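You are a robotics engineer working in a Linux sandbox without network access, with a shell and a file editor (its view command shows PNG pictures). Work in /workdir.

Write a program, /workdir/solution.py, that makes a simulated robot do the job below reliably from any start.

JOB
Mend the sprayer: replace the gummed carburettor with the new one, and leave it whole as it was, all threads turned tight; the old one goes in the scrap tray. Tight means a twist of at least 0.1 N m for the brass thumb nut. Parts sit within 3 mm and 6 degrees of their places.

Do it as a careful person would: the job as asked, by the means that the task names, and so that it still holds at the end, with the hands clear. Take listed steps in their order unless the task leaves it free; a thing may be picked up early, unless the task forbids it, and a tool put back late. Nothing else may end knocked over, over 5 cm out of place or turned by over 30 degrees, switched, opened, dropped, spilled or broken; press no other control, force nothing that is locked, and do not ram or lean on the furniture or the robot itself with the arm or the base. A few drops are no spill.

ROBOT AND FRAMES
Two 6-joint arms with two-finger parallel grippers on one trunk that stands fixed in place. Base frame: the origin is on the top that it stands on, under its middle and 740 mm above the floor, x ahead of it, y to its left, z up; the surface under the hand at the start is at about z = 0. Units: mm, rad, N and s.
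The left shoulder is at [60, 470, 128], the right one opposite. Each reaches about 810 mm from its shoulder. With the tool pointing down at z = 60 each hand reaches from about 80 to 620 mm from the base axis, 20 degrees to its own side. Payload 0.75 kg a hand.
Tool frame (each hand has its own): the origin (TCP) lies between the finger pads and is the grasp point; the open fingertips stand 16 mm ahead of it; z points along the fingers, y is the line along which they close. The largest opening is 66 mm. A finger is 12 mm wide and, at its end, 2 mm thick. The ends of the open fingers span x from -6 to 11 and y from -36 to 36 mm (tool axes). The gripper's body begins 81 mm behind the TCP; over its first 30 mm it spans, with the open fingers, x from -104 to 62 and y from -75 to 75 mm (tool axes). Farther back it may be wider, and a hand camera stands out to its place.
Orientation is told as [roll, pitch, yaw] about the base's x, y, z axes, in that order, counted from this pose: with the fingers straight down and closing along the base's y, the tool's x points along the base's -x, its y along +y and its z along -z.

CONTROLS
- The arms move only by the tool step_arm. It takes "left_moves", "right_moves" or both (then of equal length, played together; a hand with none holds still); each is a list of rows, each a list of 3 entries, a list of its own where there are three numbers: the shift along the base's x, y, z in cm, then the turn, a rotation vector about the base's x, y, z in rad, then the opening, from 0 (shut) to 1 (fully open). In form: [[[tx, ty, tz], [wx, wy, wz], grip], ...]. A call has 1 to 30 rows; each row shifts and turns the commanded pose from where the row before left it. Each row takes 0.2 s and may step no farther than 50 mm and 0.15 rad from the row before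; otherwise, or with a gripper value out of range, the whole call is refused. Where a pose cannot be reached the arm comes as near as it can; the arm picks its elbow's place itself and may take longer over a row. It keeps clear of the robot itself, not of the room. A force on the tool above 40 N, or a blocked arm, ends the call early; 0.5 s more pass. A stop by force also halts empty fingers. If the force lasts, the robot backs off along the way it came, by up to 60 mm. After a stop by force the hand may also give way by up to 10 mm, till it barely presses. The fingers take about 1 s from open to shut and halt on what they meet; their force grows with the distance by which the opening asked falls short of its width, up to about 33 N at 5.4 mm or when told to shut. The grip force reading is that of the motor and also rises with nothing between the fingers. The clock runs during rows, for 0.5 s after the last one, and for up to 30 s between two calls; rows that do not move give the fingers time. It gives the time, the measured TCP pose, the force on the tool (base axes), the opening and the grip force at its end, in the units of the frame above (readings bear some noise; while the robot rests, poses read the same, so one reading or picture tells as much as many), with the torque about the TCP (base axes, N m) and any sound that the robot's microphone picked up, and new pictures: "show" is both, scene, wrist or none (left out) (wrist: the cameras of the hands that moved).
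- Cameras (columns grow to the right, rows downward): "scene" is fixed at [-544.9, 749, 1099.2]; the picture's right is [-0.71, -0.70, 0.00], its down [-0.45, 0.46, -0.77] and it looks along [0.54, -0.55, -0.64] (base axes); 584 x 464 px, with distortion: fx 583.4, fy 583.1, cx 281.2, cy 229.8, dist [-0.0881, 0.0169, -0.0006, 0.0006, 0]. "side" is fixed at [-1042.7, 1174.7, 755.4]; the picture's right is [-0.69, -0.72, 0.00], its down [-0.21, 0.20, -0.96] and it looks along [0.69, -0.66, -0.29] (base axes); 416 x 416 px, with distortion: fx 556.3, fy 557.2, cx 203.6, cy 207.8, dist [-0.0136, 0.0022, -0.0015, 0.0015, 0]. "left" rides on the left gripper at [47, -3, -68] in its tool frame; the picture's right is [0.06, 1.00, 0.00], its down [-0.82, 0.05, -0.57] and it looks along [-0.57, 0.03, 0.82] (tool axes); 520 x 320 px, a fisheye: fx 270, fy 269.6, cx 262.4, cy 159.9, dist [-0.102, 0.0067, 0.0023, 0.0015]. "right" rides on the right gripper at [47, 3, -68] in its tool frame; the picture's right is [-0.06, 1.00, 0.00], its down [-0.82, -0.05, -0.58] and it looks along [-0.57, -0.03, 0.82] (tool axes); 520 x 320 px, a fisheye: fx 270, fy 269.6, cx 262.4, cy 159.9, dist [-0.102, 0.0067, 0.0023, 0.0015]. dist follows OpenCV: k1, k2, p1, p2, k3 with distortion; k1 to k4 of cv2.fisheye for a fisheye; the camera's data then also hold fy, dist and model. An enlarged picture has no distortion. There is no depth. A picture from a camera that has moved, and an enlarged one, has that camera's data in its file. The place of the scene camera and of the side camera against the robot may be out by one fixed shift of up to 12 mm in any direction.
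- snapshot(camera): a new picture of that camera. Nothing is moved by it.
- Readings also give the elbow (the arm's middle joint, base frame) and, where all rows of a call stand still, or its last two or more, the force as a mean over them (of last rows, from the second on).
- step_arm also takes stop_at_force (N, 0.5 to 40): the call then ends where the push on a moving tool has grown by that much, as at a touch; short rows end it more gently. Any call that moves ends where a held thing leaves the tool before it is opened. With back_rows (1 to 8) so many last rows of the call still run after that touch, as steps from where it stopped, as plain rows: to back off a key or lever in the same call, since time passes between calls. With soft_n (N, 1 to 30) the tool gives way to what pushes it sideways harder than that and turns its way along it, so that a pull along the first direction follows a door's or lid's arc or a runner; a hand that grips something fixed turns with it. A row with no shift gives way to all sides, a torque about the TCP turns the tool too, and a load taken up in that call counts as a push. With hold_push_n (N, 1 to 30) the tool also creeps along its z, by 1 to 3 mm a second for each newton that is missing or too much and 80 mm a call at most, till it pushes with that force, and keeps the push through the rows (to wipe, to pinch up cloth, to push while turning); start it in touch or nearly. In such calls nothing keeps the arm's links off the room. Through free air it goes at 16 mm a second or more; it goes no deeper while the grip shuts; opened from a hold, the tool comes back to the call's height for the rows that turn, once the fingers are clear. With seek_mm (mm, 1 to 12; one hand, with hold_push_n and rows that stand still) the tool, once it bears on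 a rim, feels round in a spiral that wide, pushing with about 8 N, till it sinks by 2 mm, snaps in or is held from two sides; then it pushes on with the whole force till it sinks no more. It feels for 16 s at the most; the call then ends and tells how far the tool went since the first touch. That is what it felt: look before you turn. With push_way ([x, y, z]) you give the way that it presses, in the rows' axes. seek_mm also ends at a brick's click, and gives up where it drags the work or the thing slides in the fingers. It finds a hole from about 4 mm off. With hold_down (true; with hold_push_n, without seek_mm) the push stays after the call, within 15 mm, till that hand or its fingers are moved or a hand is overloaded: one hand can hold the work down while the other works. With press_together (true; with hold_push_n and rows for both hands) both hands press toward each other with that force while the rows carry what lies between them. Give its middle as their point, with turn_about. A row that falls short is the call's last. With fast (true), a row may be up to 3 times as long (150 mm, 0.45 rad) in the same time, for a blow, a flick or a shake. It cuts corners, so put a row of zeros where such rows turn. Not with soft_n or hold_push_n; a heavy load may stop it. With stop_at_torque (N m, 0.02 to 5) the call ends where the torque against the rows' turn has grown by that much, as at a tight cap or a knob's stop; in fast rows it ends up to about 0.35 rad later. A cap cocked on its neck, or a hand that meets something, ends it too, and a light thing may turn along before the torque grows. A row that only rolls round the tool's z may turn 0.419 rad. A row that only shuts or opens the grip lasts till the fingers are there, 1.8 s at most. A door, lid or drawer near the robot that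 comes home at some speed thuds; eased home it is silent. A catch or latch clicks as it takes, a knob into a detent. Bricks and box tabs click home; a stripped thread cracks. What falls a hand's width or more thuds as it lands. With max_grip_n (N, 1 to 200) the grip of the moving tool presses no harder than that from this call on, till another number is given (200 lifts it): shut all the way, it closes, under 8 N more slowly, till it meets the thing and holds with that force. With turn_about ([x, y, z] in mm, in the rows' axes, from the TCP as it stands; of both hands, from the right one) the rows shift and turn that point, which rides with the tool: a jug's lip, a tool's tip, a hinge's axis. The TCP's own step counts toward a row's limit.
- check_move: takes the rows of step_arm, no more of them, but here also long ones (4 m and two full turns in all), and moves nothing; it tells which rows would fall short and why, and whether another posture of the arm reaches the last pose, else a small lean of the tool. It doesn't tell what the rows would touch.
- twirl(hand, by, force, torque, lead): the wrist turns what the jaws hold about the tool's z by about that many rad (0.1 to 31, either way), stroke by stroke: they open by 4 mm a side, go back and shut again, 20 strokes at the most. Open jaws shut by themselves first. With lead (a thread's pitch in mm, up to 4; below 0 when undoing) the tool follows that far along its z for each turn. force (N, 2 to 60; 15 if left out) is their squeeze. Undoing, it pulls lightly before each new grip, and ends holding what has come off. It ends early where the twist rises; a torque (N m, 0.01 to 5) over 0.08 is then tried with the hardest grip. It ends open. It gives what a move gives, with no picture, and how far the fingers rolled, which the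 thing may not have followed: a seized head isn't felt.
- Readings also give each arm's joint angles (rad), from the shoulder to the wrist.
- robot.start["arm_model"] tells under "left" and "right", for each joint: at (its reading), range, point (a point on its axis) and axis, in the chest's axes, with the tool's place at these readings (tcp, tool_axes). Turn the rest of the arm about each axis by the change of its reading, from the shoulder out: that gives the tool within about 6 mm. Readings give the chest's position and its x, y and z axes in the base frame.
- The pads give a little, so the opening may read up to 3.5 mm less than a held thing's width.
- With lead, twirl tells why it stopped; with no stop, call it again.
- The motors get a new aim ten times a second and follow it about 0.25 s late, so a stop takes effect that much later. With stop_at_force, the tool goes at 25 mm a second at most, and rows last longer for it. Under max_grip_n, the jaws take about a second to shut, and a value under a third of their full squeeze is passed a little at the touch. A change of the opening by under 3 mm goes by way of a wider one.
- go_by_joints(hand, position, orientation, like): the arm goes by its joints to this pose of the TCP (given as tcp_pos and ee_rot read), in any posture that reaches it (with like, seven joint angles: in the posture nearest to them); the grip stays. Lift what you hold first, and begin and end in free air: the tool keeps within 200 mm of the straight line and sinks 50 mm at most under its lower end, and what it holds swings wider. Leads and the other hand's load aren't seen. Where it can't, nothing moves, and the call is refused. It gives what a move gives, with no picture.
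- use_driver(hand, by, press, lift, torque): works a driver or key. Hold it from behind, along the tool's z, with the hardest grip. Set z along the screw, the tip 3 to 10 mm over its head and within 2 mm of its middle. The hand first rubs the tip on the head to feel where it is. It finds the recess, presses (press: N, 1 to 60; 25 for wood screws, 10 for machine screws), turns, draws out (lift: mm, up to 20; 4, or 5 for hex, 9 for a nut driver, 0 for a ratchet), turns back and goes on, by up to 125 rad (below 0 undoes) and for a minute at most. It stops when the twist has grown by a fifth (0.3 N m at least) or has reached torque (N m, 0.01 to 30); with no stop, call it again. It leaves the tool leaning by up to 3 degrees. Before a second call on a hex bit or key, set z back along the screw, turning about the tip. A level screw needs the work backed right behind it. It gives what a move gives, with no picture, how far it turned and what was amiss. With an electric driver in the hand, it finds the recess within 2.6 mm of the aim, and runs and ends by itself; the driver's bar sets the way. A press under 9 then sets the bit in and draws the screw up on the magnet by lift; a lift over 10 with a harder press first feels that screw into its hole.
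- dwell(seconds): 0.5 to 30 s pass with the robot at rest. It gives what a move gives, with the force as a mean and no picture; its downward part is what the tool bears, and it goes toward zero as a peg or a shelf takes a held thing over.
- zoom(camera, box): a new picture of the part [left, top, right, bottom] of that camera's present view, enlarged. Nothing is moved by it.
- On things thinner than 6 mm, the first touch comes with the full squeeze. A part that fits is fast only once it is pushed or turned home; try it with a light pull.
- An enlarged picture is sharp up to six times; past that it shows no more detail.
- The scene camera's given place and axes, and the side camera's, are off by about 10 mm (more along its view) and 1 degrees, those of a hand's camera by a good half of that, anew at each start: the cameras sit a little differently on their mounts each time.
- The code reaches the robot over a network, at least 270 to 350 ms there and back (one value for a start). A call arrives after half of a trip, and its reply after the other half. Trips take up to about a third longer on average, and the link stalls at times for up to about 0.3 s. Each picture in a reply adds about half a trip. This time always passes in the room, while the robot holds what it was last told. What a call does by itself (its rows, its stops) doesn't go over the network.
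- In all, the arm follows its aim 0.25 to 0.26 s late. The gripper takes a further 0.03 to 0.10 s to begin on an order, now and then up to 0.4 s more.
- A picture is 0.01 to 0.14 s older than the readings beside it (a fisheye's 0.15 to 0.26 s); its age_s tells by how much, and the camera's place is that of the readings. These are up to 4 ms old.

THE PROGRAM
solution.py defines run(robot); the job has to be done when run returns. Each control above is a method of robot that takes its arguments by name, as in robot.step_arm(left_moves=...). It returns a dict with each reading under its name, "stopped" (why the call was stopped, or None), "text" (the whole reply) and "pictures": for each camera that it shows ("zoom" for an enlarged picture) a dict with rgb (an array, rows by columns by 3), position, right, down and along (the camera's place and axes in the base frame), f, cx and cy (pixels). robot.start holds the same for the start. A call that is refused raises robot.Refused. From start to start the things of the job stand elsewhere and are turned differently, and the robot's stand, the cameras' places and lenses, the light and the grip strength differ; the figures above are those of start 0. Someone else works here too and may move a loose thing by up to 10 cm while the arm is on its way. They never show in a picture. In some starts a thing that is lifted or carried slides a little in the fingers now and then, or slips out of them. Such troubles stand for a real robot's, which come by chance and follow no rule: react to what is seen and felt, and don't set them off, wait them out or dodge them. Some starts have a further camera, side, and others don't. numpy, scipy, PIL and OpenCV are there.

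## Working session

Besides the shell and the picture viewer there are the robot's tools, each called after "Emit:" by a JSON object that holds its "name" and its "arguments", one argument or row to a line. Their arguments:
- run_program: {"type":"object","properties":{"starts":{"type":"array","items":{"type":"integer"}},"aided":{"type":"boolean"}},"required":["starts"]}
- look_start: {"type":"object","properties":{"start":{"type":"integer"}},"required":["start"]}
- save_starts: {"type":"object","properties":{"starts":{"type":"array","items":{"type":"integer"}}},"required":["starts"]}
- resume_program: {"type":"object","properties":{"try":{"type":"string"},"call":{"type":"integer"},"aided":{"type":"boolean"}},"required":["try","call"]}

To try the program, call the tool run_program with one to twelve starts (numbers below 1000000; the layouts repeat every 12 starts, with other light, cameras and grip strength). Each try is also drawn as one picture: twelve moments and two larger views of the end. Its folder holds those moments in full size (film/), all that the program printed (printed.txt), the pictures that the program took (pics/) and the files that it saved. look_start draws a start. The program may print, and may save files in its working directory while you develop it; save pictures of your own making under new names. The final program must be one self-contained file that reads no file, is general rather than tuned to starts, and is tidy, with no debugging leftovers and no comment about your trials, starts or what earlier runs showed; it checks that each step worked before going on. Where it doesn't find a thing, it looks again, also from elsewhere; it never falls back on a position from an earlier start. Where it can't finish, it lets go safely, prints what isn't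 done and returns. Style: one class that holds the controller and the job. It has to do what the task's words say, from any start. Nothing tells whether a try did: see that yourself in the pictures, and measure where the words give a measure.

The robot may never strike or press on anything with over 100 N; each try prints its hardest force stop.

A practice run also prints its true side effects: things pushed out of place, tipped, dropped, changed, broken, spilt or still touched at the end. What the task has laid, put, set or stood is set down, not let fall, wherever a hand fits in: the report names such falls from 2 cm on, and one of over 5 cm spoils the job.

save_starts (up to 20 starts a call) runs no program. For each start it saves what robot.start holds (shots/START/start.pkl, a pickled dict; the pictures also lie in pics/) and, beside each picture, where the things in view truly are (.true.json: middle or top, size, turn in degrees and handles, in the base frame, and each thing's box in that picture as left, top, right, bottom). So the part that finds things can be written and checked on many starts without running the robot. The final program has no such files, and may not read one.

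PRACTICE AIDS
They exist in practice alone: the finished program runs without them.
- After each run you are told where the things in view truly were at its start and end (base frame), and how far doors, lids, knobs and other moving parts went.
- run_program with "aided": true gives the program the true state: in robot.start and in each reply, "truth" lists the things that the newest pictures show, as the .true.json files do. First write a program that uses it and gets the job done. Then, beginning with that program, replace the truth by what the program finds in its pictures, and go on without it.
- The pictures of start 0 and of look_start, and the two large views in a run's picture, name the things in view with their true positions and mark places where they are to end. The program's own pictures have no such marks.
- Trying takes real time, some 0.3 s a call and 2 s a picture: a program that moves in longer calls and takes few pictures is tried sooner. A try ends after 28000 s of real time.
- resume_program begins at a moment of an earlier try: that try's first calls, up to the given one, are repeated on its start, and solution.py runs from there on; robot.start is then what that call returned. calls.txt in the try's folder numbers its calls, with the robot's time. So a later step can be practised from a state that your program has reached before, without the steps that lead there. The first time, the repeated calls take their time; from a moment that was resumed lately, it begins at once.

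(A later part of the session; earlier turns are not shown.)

Emit:
{"name": "run_program", "arguments": {
  "starts": [24012,96013,168014,240015,312016,384017,456018,528019,600020,672021,744022,816023]
}}

```text
start 24012: the program ran to its end; ended at 901 s after 435 calls; force stops 0; side effects: none; picture: runs/059_start24012/film.png
truly, at the start (base frame, mm): new carburettor middle [179.0, -92.0, 15.0], turned -15.0 degrees; cream filter housing middle [145.0, 60.0, 178.0], turned -90.0 degrees; black filter cover middle [145.0, 60.0, 194.0], turned -90.0 degrees; brass thumb nut middle [145.0, 82.0, 211.0], turned -90.0 degrees; brass thumb nut middle [145.0, 38.0, 211.0], turned -90.0 degrees; gummed carburettor middle [141.0, 60.0, 157.0], turned -90.0 degrees; scrap tray top [37.0, -207.0, 4.0], turned 125.0 degrees; carburettor leaflet middle [435.0, 63.0, 133.0], turned -80.0 degrees; scrap tray middle [37.0, -207.0, 12.0], turned 125.0 degrees
truly, at the end (base frame, mm): new carburettor middle [141.0, 61.0, 157.0], turned -91.0 degrees; cream filter housing middle [145.0, 61.0, 178.0], turned -90.0 degrees; yellow filter foam middle [145.0, 61.0, 186.0], turned -90.0 degrees; black filter cover middle [146.0, 61.0, 194.0], turned -90.0 degrees; brass thumb nut middle [145.0, 82.0, 211.0], turned 73.0 degrees; brass thumb nut middle [145.0, 38.0, 211.0], turned -55.0 degrees; gummed carburettor middle [25.0, -201.0, 19.0], turned -89.0 degrees; scrap tray top [37.0, -207.0, 4.0], turned 125.0 degrees; carburettor leaflet middle [435.0, 63.0, 133.0], turned -80.0 degrees
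The sprayer is mended.

start 96013: the program ran to its end; ended at 888 s after 427 calls; force stops 0; side effects: none; picture: runs/059_start96013/film.png
truly, at the start (base frame, mm): new carburettor middle [126.0, -248.0, 15.0], turned -90.0 degrees; cream filter housing middle [145.0, 60.0, 178.0], turned -90.0 degrees; black filter cover middle [145.0, 60.0, 194.0], turned -90.0 degrees; brass thumb nut middle [145.0, 82.0, 211.0], turned -90.0 degrees; brass thumb nut middle [145.0, 38.0, 211.0], turned -90.0 degrees; gummed carburettor middle [141.0, 60.0, 157.0], turned -90.0 degrees; scrap tray top [181.0, -116.0, 4.0], turned 171.0 degrees; carburettor leaflet middle [408.0, -5.0, 133.0], turned -80.0 degrees; scrap tray middle [181.0, -116.0, 12.0], turned 171.0 degrees
truly, at the end (base frame, mm): new carburettor middle [140.0, 61.0, 157.0], turned -89.0 degrees; cream filter housing middle [145.0, 60.0, 178.0], turned -92.0 degrees; yellow filter foam middle [146.0, 61.0, 186.0], turned -91.0 degrees; black filter cover middle [145.0, 59.0, 194.0], turned -92.0 degrees; brass thumb nut middle [145.0, 82.0, 211.0], turned -136.0 degrees; brass thumb nut middle [145.0, 38.0, 211.0], turned -149.0 degrees; gummed carburettor middle [188.0, -116.0, 19.0], turned -158.0 degrees; scrap tray top [181.0, -116.0, 4.0], turned 171.0 degrees
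The sprayer is mended.

start 168014: the program ran to its end; ended at 909 s after 426 calls; force stops 0; side effects: none; picture: runs/059_start168014/film.png
truly, at the start (base frame, mm): new carburettor middle [205.0, -102.0, 15.0], turned -6.0 degrees; cream filter housing middle [145.0, 60.0, 178.0], turned -90.0 degrees; black filter cover middle [145.0, 60.0, 194.0], turned -90.0 degrees; brass thumb nut middle [145.0, 82.0, 211.0], turned -90.0 degrees; brass thumb nut middle [145.0, 38.0, 211.0], turned -90.0 degrees; gummed carburettor middle [141.0, 60.0, 157.0], turned -90.0 degrees; scrap tray top [13.0, -211.0, 4.0], turned 110.0 degrees
truly, at the end (base frame, mm): new carburettor middle [140.0, 61.0, 157.0], turned -91.0 degrees; cream filter housing middle [144.0, 61.0, 178.0], turned -90.0 degrees; yellow filter foam middle [144.0, 61.0, 186.0], turned -90.0 degrees; black filter cover middle [144.0, 61.0, 194.0], turned -90.0 degrees; brass thumb nut middle [145.0, 82.0, 211.0], turned -156.0 degrees; brass thumb nut middle [145.0, 38.0, 211.0], turned -27.0 degrees; gummed carburettor middle [5.0, -204.0, 19.0], turned -103.0 degrees; scrap tray top [13.0, -211.0, 4.0], turned 110.0 degrees
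The sprayer is mended.

start 240015: the program ran to its end; ended at 849 s after 391 calls; force stops 0; side effects: none; picture: runs/059_start240015/film.png
truly, at the start (base frame, mm): new carburettor middle [257.0, 176.0, 15.0], turned -119.0 degrees; cream filter housing middle [155.0, 40.0, 178.0], turned 90.0 degrees; black filter cover middle [155.0, 40.0, 194.0], turned 90.0 degrees; brass thumb nut middle [155.0, 18.0, 211.0], turned 90.0 degrees; brass thumb nut middle [155.0, 62.0, 211.0], turned 90.0 degrees; gummed carburettor middle [159.0, 40.0, 157.0], turned 90.0 degrees; scrap tray top [235.0, 390.0, 4.0], turned 90.0 degrees; scrap tray middle [235.0, 390.0, 12.0], turned 90.0 degrees
truly, at the end (base frame, mm): new carburettor middle [159.0, 41.0, 157.0], turned 89.0 degrees; cream filter housing middle [154.0, 41.0, 178.0], turned 90.0 degrees; yellow filter foam middle [154.0, 41.0, 186.0], turned 89.0 degrees; black filter cover middle [154.0, 41.0, 194.0], turned 89.0 degrees; brass thumb nut middle [155.0, 18.0, 211.0], turned -120.0 degrees; brass thumb nut middle [155.0, 62.0, 211.0], turned -173.0 degrees; gummed carburettor middle [234.0, 378.0, 19.0], turned 119.0 degrees; scrap tray top [235.0, 390.0, 4.0], turned 90.0 degrees; scrap tray middle [235.0, 390.0, 12.0], turned 90.0 degrees
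The sprayer is mended.

start 312016: the program ran to its end; ended at 1595 s after 929 calls; force stops 0; side effects: none; picture: runs/059_start312016/film.png
truly, at the start (base frame, mm): new carburettor middle [208.0, -155.0, 16.0], turned -162.0 degrees; cream filter housing middle [145.0, -40.0, 178.0], turned -90.0 degrees; black filter cover middle [145.0, -40.0, 194.0], turned -90.0 degrees; brass thumb nut middle [145.0, -18.0, 211.0], turned -90.0 degrees; brass thumb nut middle [145.0, -62.0, 211.0], turned -90.0 degrees; gummed carburettor middle [140.0, -40.0, 157.0], turned -90.0 degrees; scrap tray top [39.0, -201.0, 4.0], turned -112.0 degrees
truly, at the end (base frame, mm): new carburettor middle [140.0, -41.0, 157.0], turned -89.0 degrees; cream filter housing middle [268.0, -15.0, 6.0], turned 114.0 degrees; yellow filter foam middle [428.0, -414.0, 11.0], turned -179.0 degrees; black filter cover middle [324.0, -338.0, 10.0], turned -149.0 degrees; brass thumb nut middle [321.0, -218.0, 8.0], turned 55.0 degrees; brass thumb nut middle [216.0, -281.0, 8.0], turned -37.0 degrees; gummed carburettor middle [34.0, -202.0, 19.0], turned -81.0 degrees; scrap tray top [39.0, -201.0, 4.0], turned -112.0 degrees; carburettor leaflet middle [402.0, 81.0, 133.0], turned -85.0 degrees
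Trying to refit the filter housing: the filter housing has left the fingers
Trying to refit the filter housing: there is no room for a hand at the filter housing
Trying to refit the filter housing: there is no room for a hand at the filter housing
Trying to refit the filter housing: there is no room for a hand at the filter housing
Trying to refit the filter housing: the filter housing is not found
Trying to refit the filter housing: there is no room for a hand at the filter housing
Trying to refit the filter housing: there is no room for a hand at the filter housing
Trying to refit the filter housing: the filter housing is not found
Not done: refit the filter housing; refit the filter foam; refit the filter cover; tighten the first nut; tighten the second nut

start 384017: the program ran to its end; ended at 867 s after 393 calls; force stops 0; side effects: none; picture: runs/059_start384017/film.png
truly, at the start (base frame, mm): new carburettor middle [-3.0, -147.0, 15.0], turned -36.0 degrees; cream filter housing middle [145.0, -40.0, 178.0], turned -90.0 degrees; black filter cover middle [145.0, -40.0, 194.0], turned -90.0 degrees; brass thumb nut middle [145.0, -18.0, 211.0], turned -90.0 degrees; brass thumb nut middle [145.0, -62.0, 211.0], turned -90.0 degrees; gummed carburettor middle [140.0, -40.0, 157.0], turned -90.0 degrees; scrap tray top [142.0, -291.0, 4.0], turned -101.0 degrees; scrap tray middle [142.0, -291.0, 12.0], turned -101.0 degrees
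truly, at the end (base frame, mm): new carburettor middle [140.0, -41.0, 157.0], turned -90.0 degrees; cream filter housing middle [145.0, -40.0, 178.0], turned -90.0 degrees; black filter cover middle [146.0, -39.0, 194.0], turned -90.0 degrees; brass thumb nut middle [145.0, -18.0, 211.0], turned -7.0 degrees; brass thumb nut middle [145.0, -62.0, 211.0], turned -19.0 degrees; gummed carburettor middle [139.0, -278.0, 19.0], turned -105.0 degrees; scrap tray top [142.0, -291.0, 4.0], turned -101.0 degrees; scrap tray middle [142.0, -291.0, 12.0], turned -101.0 degrees
The sprayer is mended.

start 456018: the program ran to its end; ended at 883 s after 413 calls; force stops 0; side effects: none; picture: runs/059_start456018/film.png
truly, at the start (base frame, mm): new carburettor middle [302.0, -26.0, 15.0], turned -3.0 degrees; cream filter housing middle [155.0, 40.0, 178.0], turned 90.0 degrees; black filter cover middle [155.0, 40.0, 194.0], turned 90.0 degrees; brass thumb nut middle [155.0, 18.0, 211.0], turned 90.0 degrees; brass thumb nut middle [155.0, 62.0, 211.0], turned 90.0 degrees; gummed carburettor middle [159.0, 40.0, 157.0], turned 90.0 degrees; scrap tray top [230.0, 286.0, 4.0], turned 75.0 degrees; scrap tray middle [230.0, 286.0, 12.0], turned 75.0 degrees
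truly, at the end (base frame, mm): new carburettor middle [159.0, 41.0, 157.0], turned 90.0 degrees; cream filter housing middle [155.0, 40.0, 178.0], turned 91.0 degrees; yellow filter foam middle [155.0, 39.0, 186.0], turned 91.0 degrees; black filter cover middle [155.0, 41.0, 194.0], turned 91.0 degrees; brass thumb nut middle [155.0, 18.0, 211.0], turned 5.0 degrees; brass thumb nut middle [155.0, 62.0, 211.0], turned 128.0 degrees; gummed carburettor middle [236.0, 288.0, 19.0], turned 106.0 degrees; scrap tray top [230.0, 286.0, 4.0], turned 75.0 degrees; scrap tray middle [230.0, 286.0, 12.0], turned 75.0 degrees
The sprayer is mended.

start 528019: the program ran to its end; ended at 831 s after 396 calls; force stops 0; side effects: none; picture: runs/059_start528019/film.png
truly, at the start (base frame, mm): new carburettor middle [160.0, -203.0, 15.0], turned 27.0 degrees; cream filter housing middle [145.0, -40.0, 178.0], turned -90.0 degrees; black filter cover middle [145.0, -40.0, 194.0], turned -90.0 degrees; brass thumb nut middle [145.0, -18.0, 211.0], turned -90.0 degrees; brass thumb nut middle [145.0, -62.0, 211.0], turned -90.0 degrees; gummed carburettor middle [140.0, -40.0, 157.0], turned -90.0 degrees; scrap tray top [28.0, -171.0, 4.0], turned 6.0 degrees; carburettor leaflet middle [401.0, -1.0, 133.0], turned -109.0 degrees
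truly, at the end (base frame, mm): new carburettor middle [140.0, -41.0, 157.0], turned -90.0 degrees; cream filter housing middle [145.0, -41.0, 178.0], turned -90.0 degrees; black filter cover middle [145.0, -41.0, 194.0], turned -88.0 degrees; brass thumb nut middle [145.0, -18.0, 211.0], turned 135.0 degrees; brass thumb nut middle [145.0, -62.0, 211.0], turned 24.0 degrees; gummed carburettor middle [29.0, -169.0, 19.0], turned -143.0 degrees; scrap tray top [28.0, -171.0, 4.0], turned 6.0 degrees
The sprayer is mended.

start 600020: the program ran to its end; ended at 916 s after 427 calls; force stops 0; side effects: none; picture: runs/059_start600020/film.png
truly, at the start (base frame, mm): new carburettor middle [224.0, -113.0, 15.0], turned -107.0 degrees; cream filter housing middle [145.0, 60.0, 178.0], turned -90.0 degrees; black filter cover middle [145.0, 60.0, 194.0], turned -90.0 degrees; brass thumb nut middle [145.0, 82.0, 211.0], turned -90.0 degrees; brass thumb nut middle [145.0, 38.0, 211.0], turned -90.0 degrees; gummed carburettor middle [141.0, 60.0, 157.0], turned -90.0 degrees; scrap tray top [16.0, -196.0, 4.0], turned 179.0 degrees
truly, at the end (base frame, mm): new carburettor middle [141.0, 60.0, 157.0], turned -90.0 degrees; cream filter housing middle [144.0, 61.0, 178.0], turned -90.0 degrees; yellow filter foam middle [144.0, 61.0, 186.0], turned -90.0 degrees; black filter cover middle [145.0, 61.0, 194.0], turned -90.0 degrees; brass thumb nut middle [145.0, 82.0, 211.0], turned 61.0 degrees; brass thumb nut middle [145.0, 38.0, 211.0], turned -19.0 degrees; gummed carburettor middle [12.0, -198.0, 19.0], turned -150.0 degrees; scrap tray top [16.0, -196.0, 4.0], turned 179.0 degrees; carburettor leaflet middle [410.0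, -68.0, 133.0], turned -81.0 degrees
The sprayer is mended.

start 672021: the program ran to its end; ended at 847 s after 401 calls; force stops 0; side effects: none; picture: runs/059_start672021/film.png
truly, at the start (base frame, mm): new carburettor middle [277.0, 192.0, 15.0], turned -44.0 degrees; cream filter housing middle [155.0, 40.0, 178.0], turned 90.0 degrees; black filter cover middle [155.0, 40.0, 194.0], turned 90.0 degrees; brass thumb nut middle [155.0, 18.0, 211.0], turned 90.0 degrees; brass thumb nut middle [155.0, 62.0, 211.0], turned 90.0 degrees; gummed carburettor middle [159.0, 40.0, 157.0], turned 90.0 degrees; scrap tray top [235.0, 390.0, 4.0], turned 90.0 degrees; scrap tray middle [235.0, 390.0, 12.0], turned 90.0 degrees
truly, at the end (base frame, mm): new carburettor middle [159.0, 41.0, 157.0], turned 91.0 degrees; cream filter housing middle [154.0, 40.0, 178.0], turned 90.0 degrees; yellow filter foam middle [156.0, 40.0, 186.0], turned 91.0 degrees; black filter cover middle [154.0, 40.0, 194.0], turned 90.0 degrees; brass thumb nut middle [155.0, 18.0, 211.0], turned 125.0 degrees; brass thumb nut middle [155.0, 62.0, 211.0], turned -87.0 degrees; gummed carburettor middle [248.0, 380.0, 19.0], turned 122.0 degrees; scrap tray top [235.0, 390.0, 4.0], turned 90.0 degrees; scrap tray middle [235.0, 390.0, 12.0], turned 90.0 degrees
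Trying to refit the filter housing: the arm cannot follow
The sprayer is mended.

start 744022: the program ran to its end; ended at 869 s after 402 calls; force stops 0; side effects: none; picture: runs/059_start744022/film.png
truly, at the start (base frame, mm): new carburettor middle [38.0, 120.0, 15.0], turned -140.0 degrees; cream filter housing middle [145.0, 60.0, 178.0], turned -90.0 degrees; yellow filter foam middle [145.0, 60.0, 186.0], turned -90.0 degrees; black filter cover middle [145.0, 60.0, 194.0], turned -90.0 degrees; brass thumb nut middle [145.0, 82.0, 211.0], turned -90.0 degrees; brass thumb nut middle [145.0, 38.0, 211.0], turned -90.0 degrees; gummed carburettor middle [141.0, 60.0, 157.0], turned -90.0 degrees; scrap tray top [44.0, -165.0, 4.0], turned 147.0 degrees; carburettor leaflet middle [351.0, 72.0, 133.0], turned -89.0 degrees
truly, at the end (base frame, mm): new carburettor middle [140.0, 61.0, 157.0], turned -91.0 degrees; cream filter housing middle [145.0, 61.0, 178.0], turned -88.0 degrees; yellow filter foam middle [146.0, 62.0, 186.0], turned -88.0 degrees; black filter cover middle [145.0, 61.0, 194.0], turned -88.0 degrees; brass thumb nut middle [145.0, 82.0, 211.0], turned -110.0 degrees; brass thumb nut middle [145.0, 38.0, 211.0], turned 150.0 degrees; gummed carburettor middle [40.0, -166.0, 19.0], turned 152.0 degrees; scrap tray top [44.0, -165.0, 4.0], turned 147.0 degrees; carburettor leaflet middle [351.0, 72.0, 133.0], turned -89.0 degrees
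The sprayer is mended.

start 816023: the program ran to its end; ended at 859 s after 380 calls; force stops 0; side effects: none; picture: runs/059_start816023/film.png
truly, at the start (base frame, mm): new carburettor middle [222.0, -207.0, 15.0], turned -18.0 degrees; cream filter housing middle [145.0, -40.0, 178.0], turned -90.0 degrees; yellow filter foam middle [145.0, -40.0, 186.0], turned -90.0 degrees; black filter cover middle [145.0, -40.0, 194.0], turned -90.0 degrees; brass thumb nut middle [145.0, -18.0, 211.0], turned -90.0 degrees; brass thumb nut middle [145.0, -62.0, 211.0], turned -90.0 degrees; gummed carburettor middle [140.0, -40.0, 157.0], turned -90.0 degrees; scrap tray top [19.0, -224.0, 4.0], turned -179.0 degrees
truly, at the end (base frame, mm): new carburettor middle [140.0, -41.0, 157.0], turned -90.0 degrees; cream filter housing middle [145.0, -41.0, 178.0], turned -88.0 degrees; yellow filter foam middle [144.0, -40.0, 186.0], turned -88.0 degrees; black filter cover middle [145.0, -41.0, 194.0], turned -88.0 degrees; brass thumb nut middle [145.0, -18.0, 211.0], turned -118.0 degrees; brass thumb nut middle [145.0, -62.0, 211.0], turned -3.0 degrees; gummed carburettor middle [17.0, -228.0, 19.0], turned -30.0 degrees; scrap tray top [19.0, -224.0, 4.0], turned -179.0 degrees; carburettor leaflet middle [439.0, 86.0, 133.0], turned -109.0 degrees
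The sprayer is mended.
```

```bash
cd /workdir; cmp solution.py prog.py && cmp prog.py dev/prog_v14.py && echo same; ls runs/059_start312016; cat runs/059_start312016/printed.txt; wc -l solution.py
```

```text
same
calls.txt
film
film.png
pics
printed.txt
solution.py
Trying to refit the filter housing: the filter housing has left the fingers
Trying to refit the filter housing: there is no room for a hand at the filter housing
Trying to refit the filter housing: there is no room for a hand at the filter housing
Trying to refit the filter housing: there is no room for a hand at the filter housing
Trying to refit the filter housing: the filter housing is not found
Trying to refit the filter housing: there is no room for a hand at the filter housing
Trying to refit the filter housing: there is no room for a hand at the filter housing
Trying to refit the filter housing: the filter housing is not found
Not done: refit the filter housing; refit the filter foam; refit the filter cover; tighten the first nut; tighten the second nut
1789 solution.py
```

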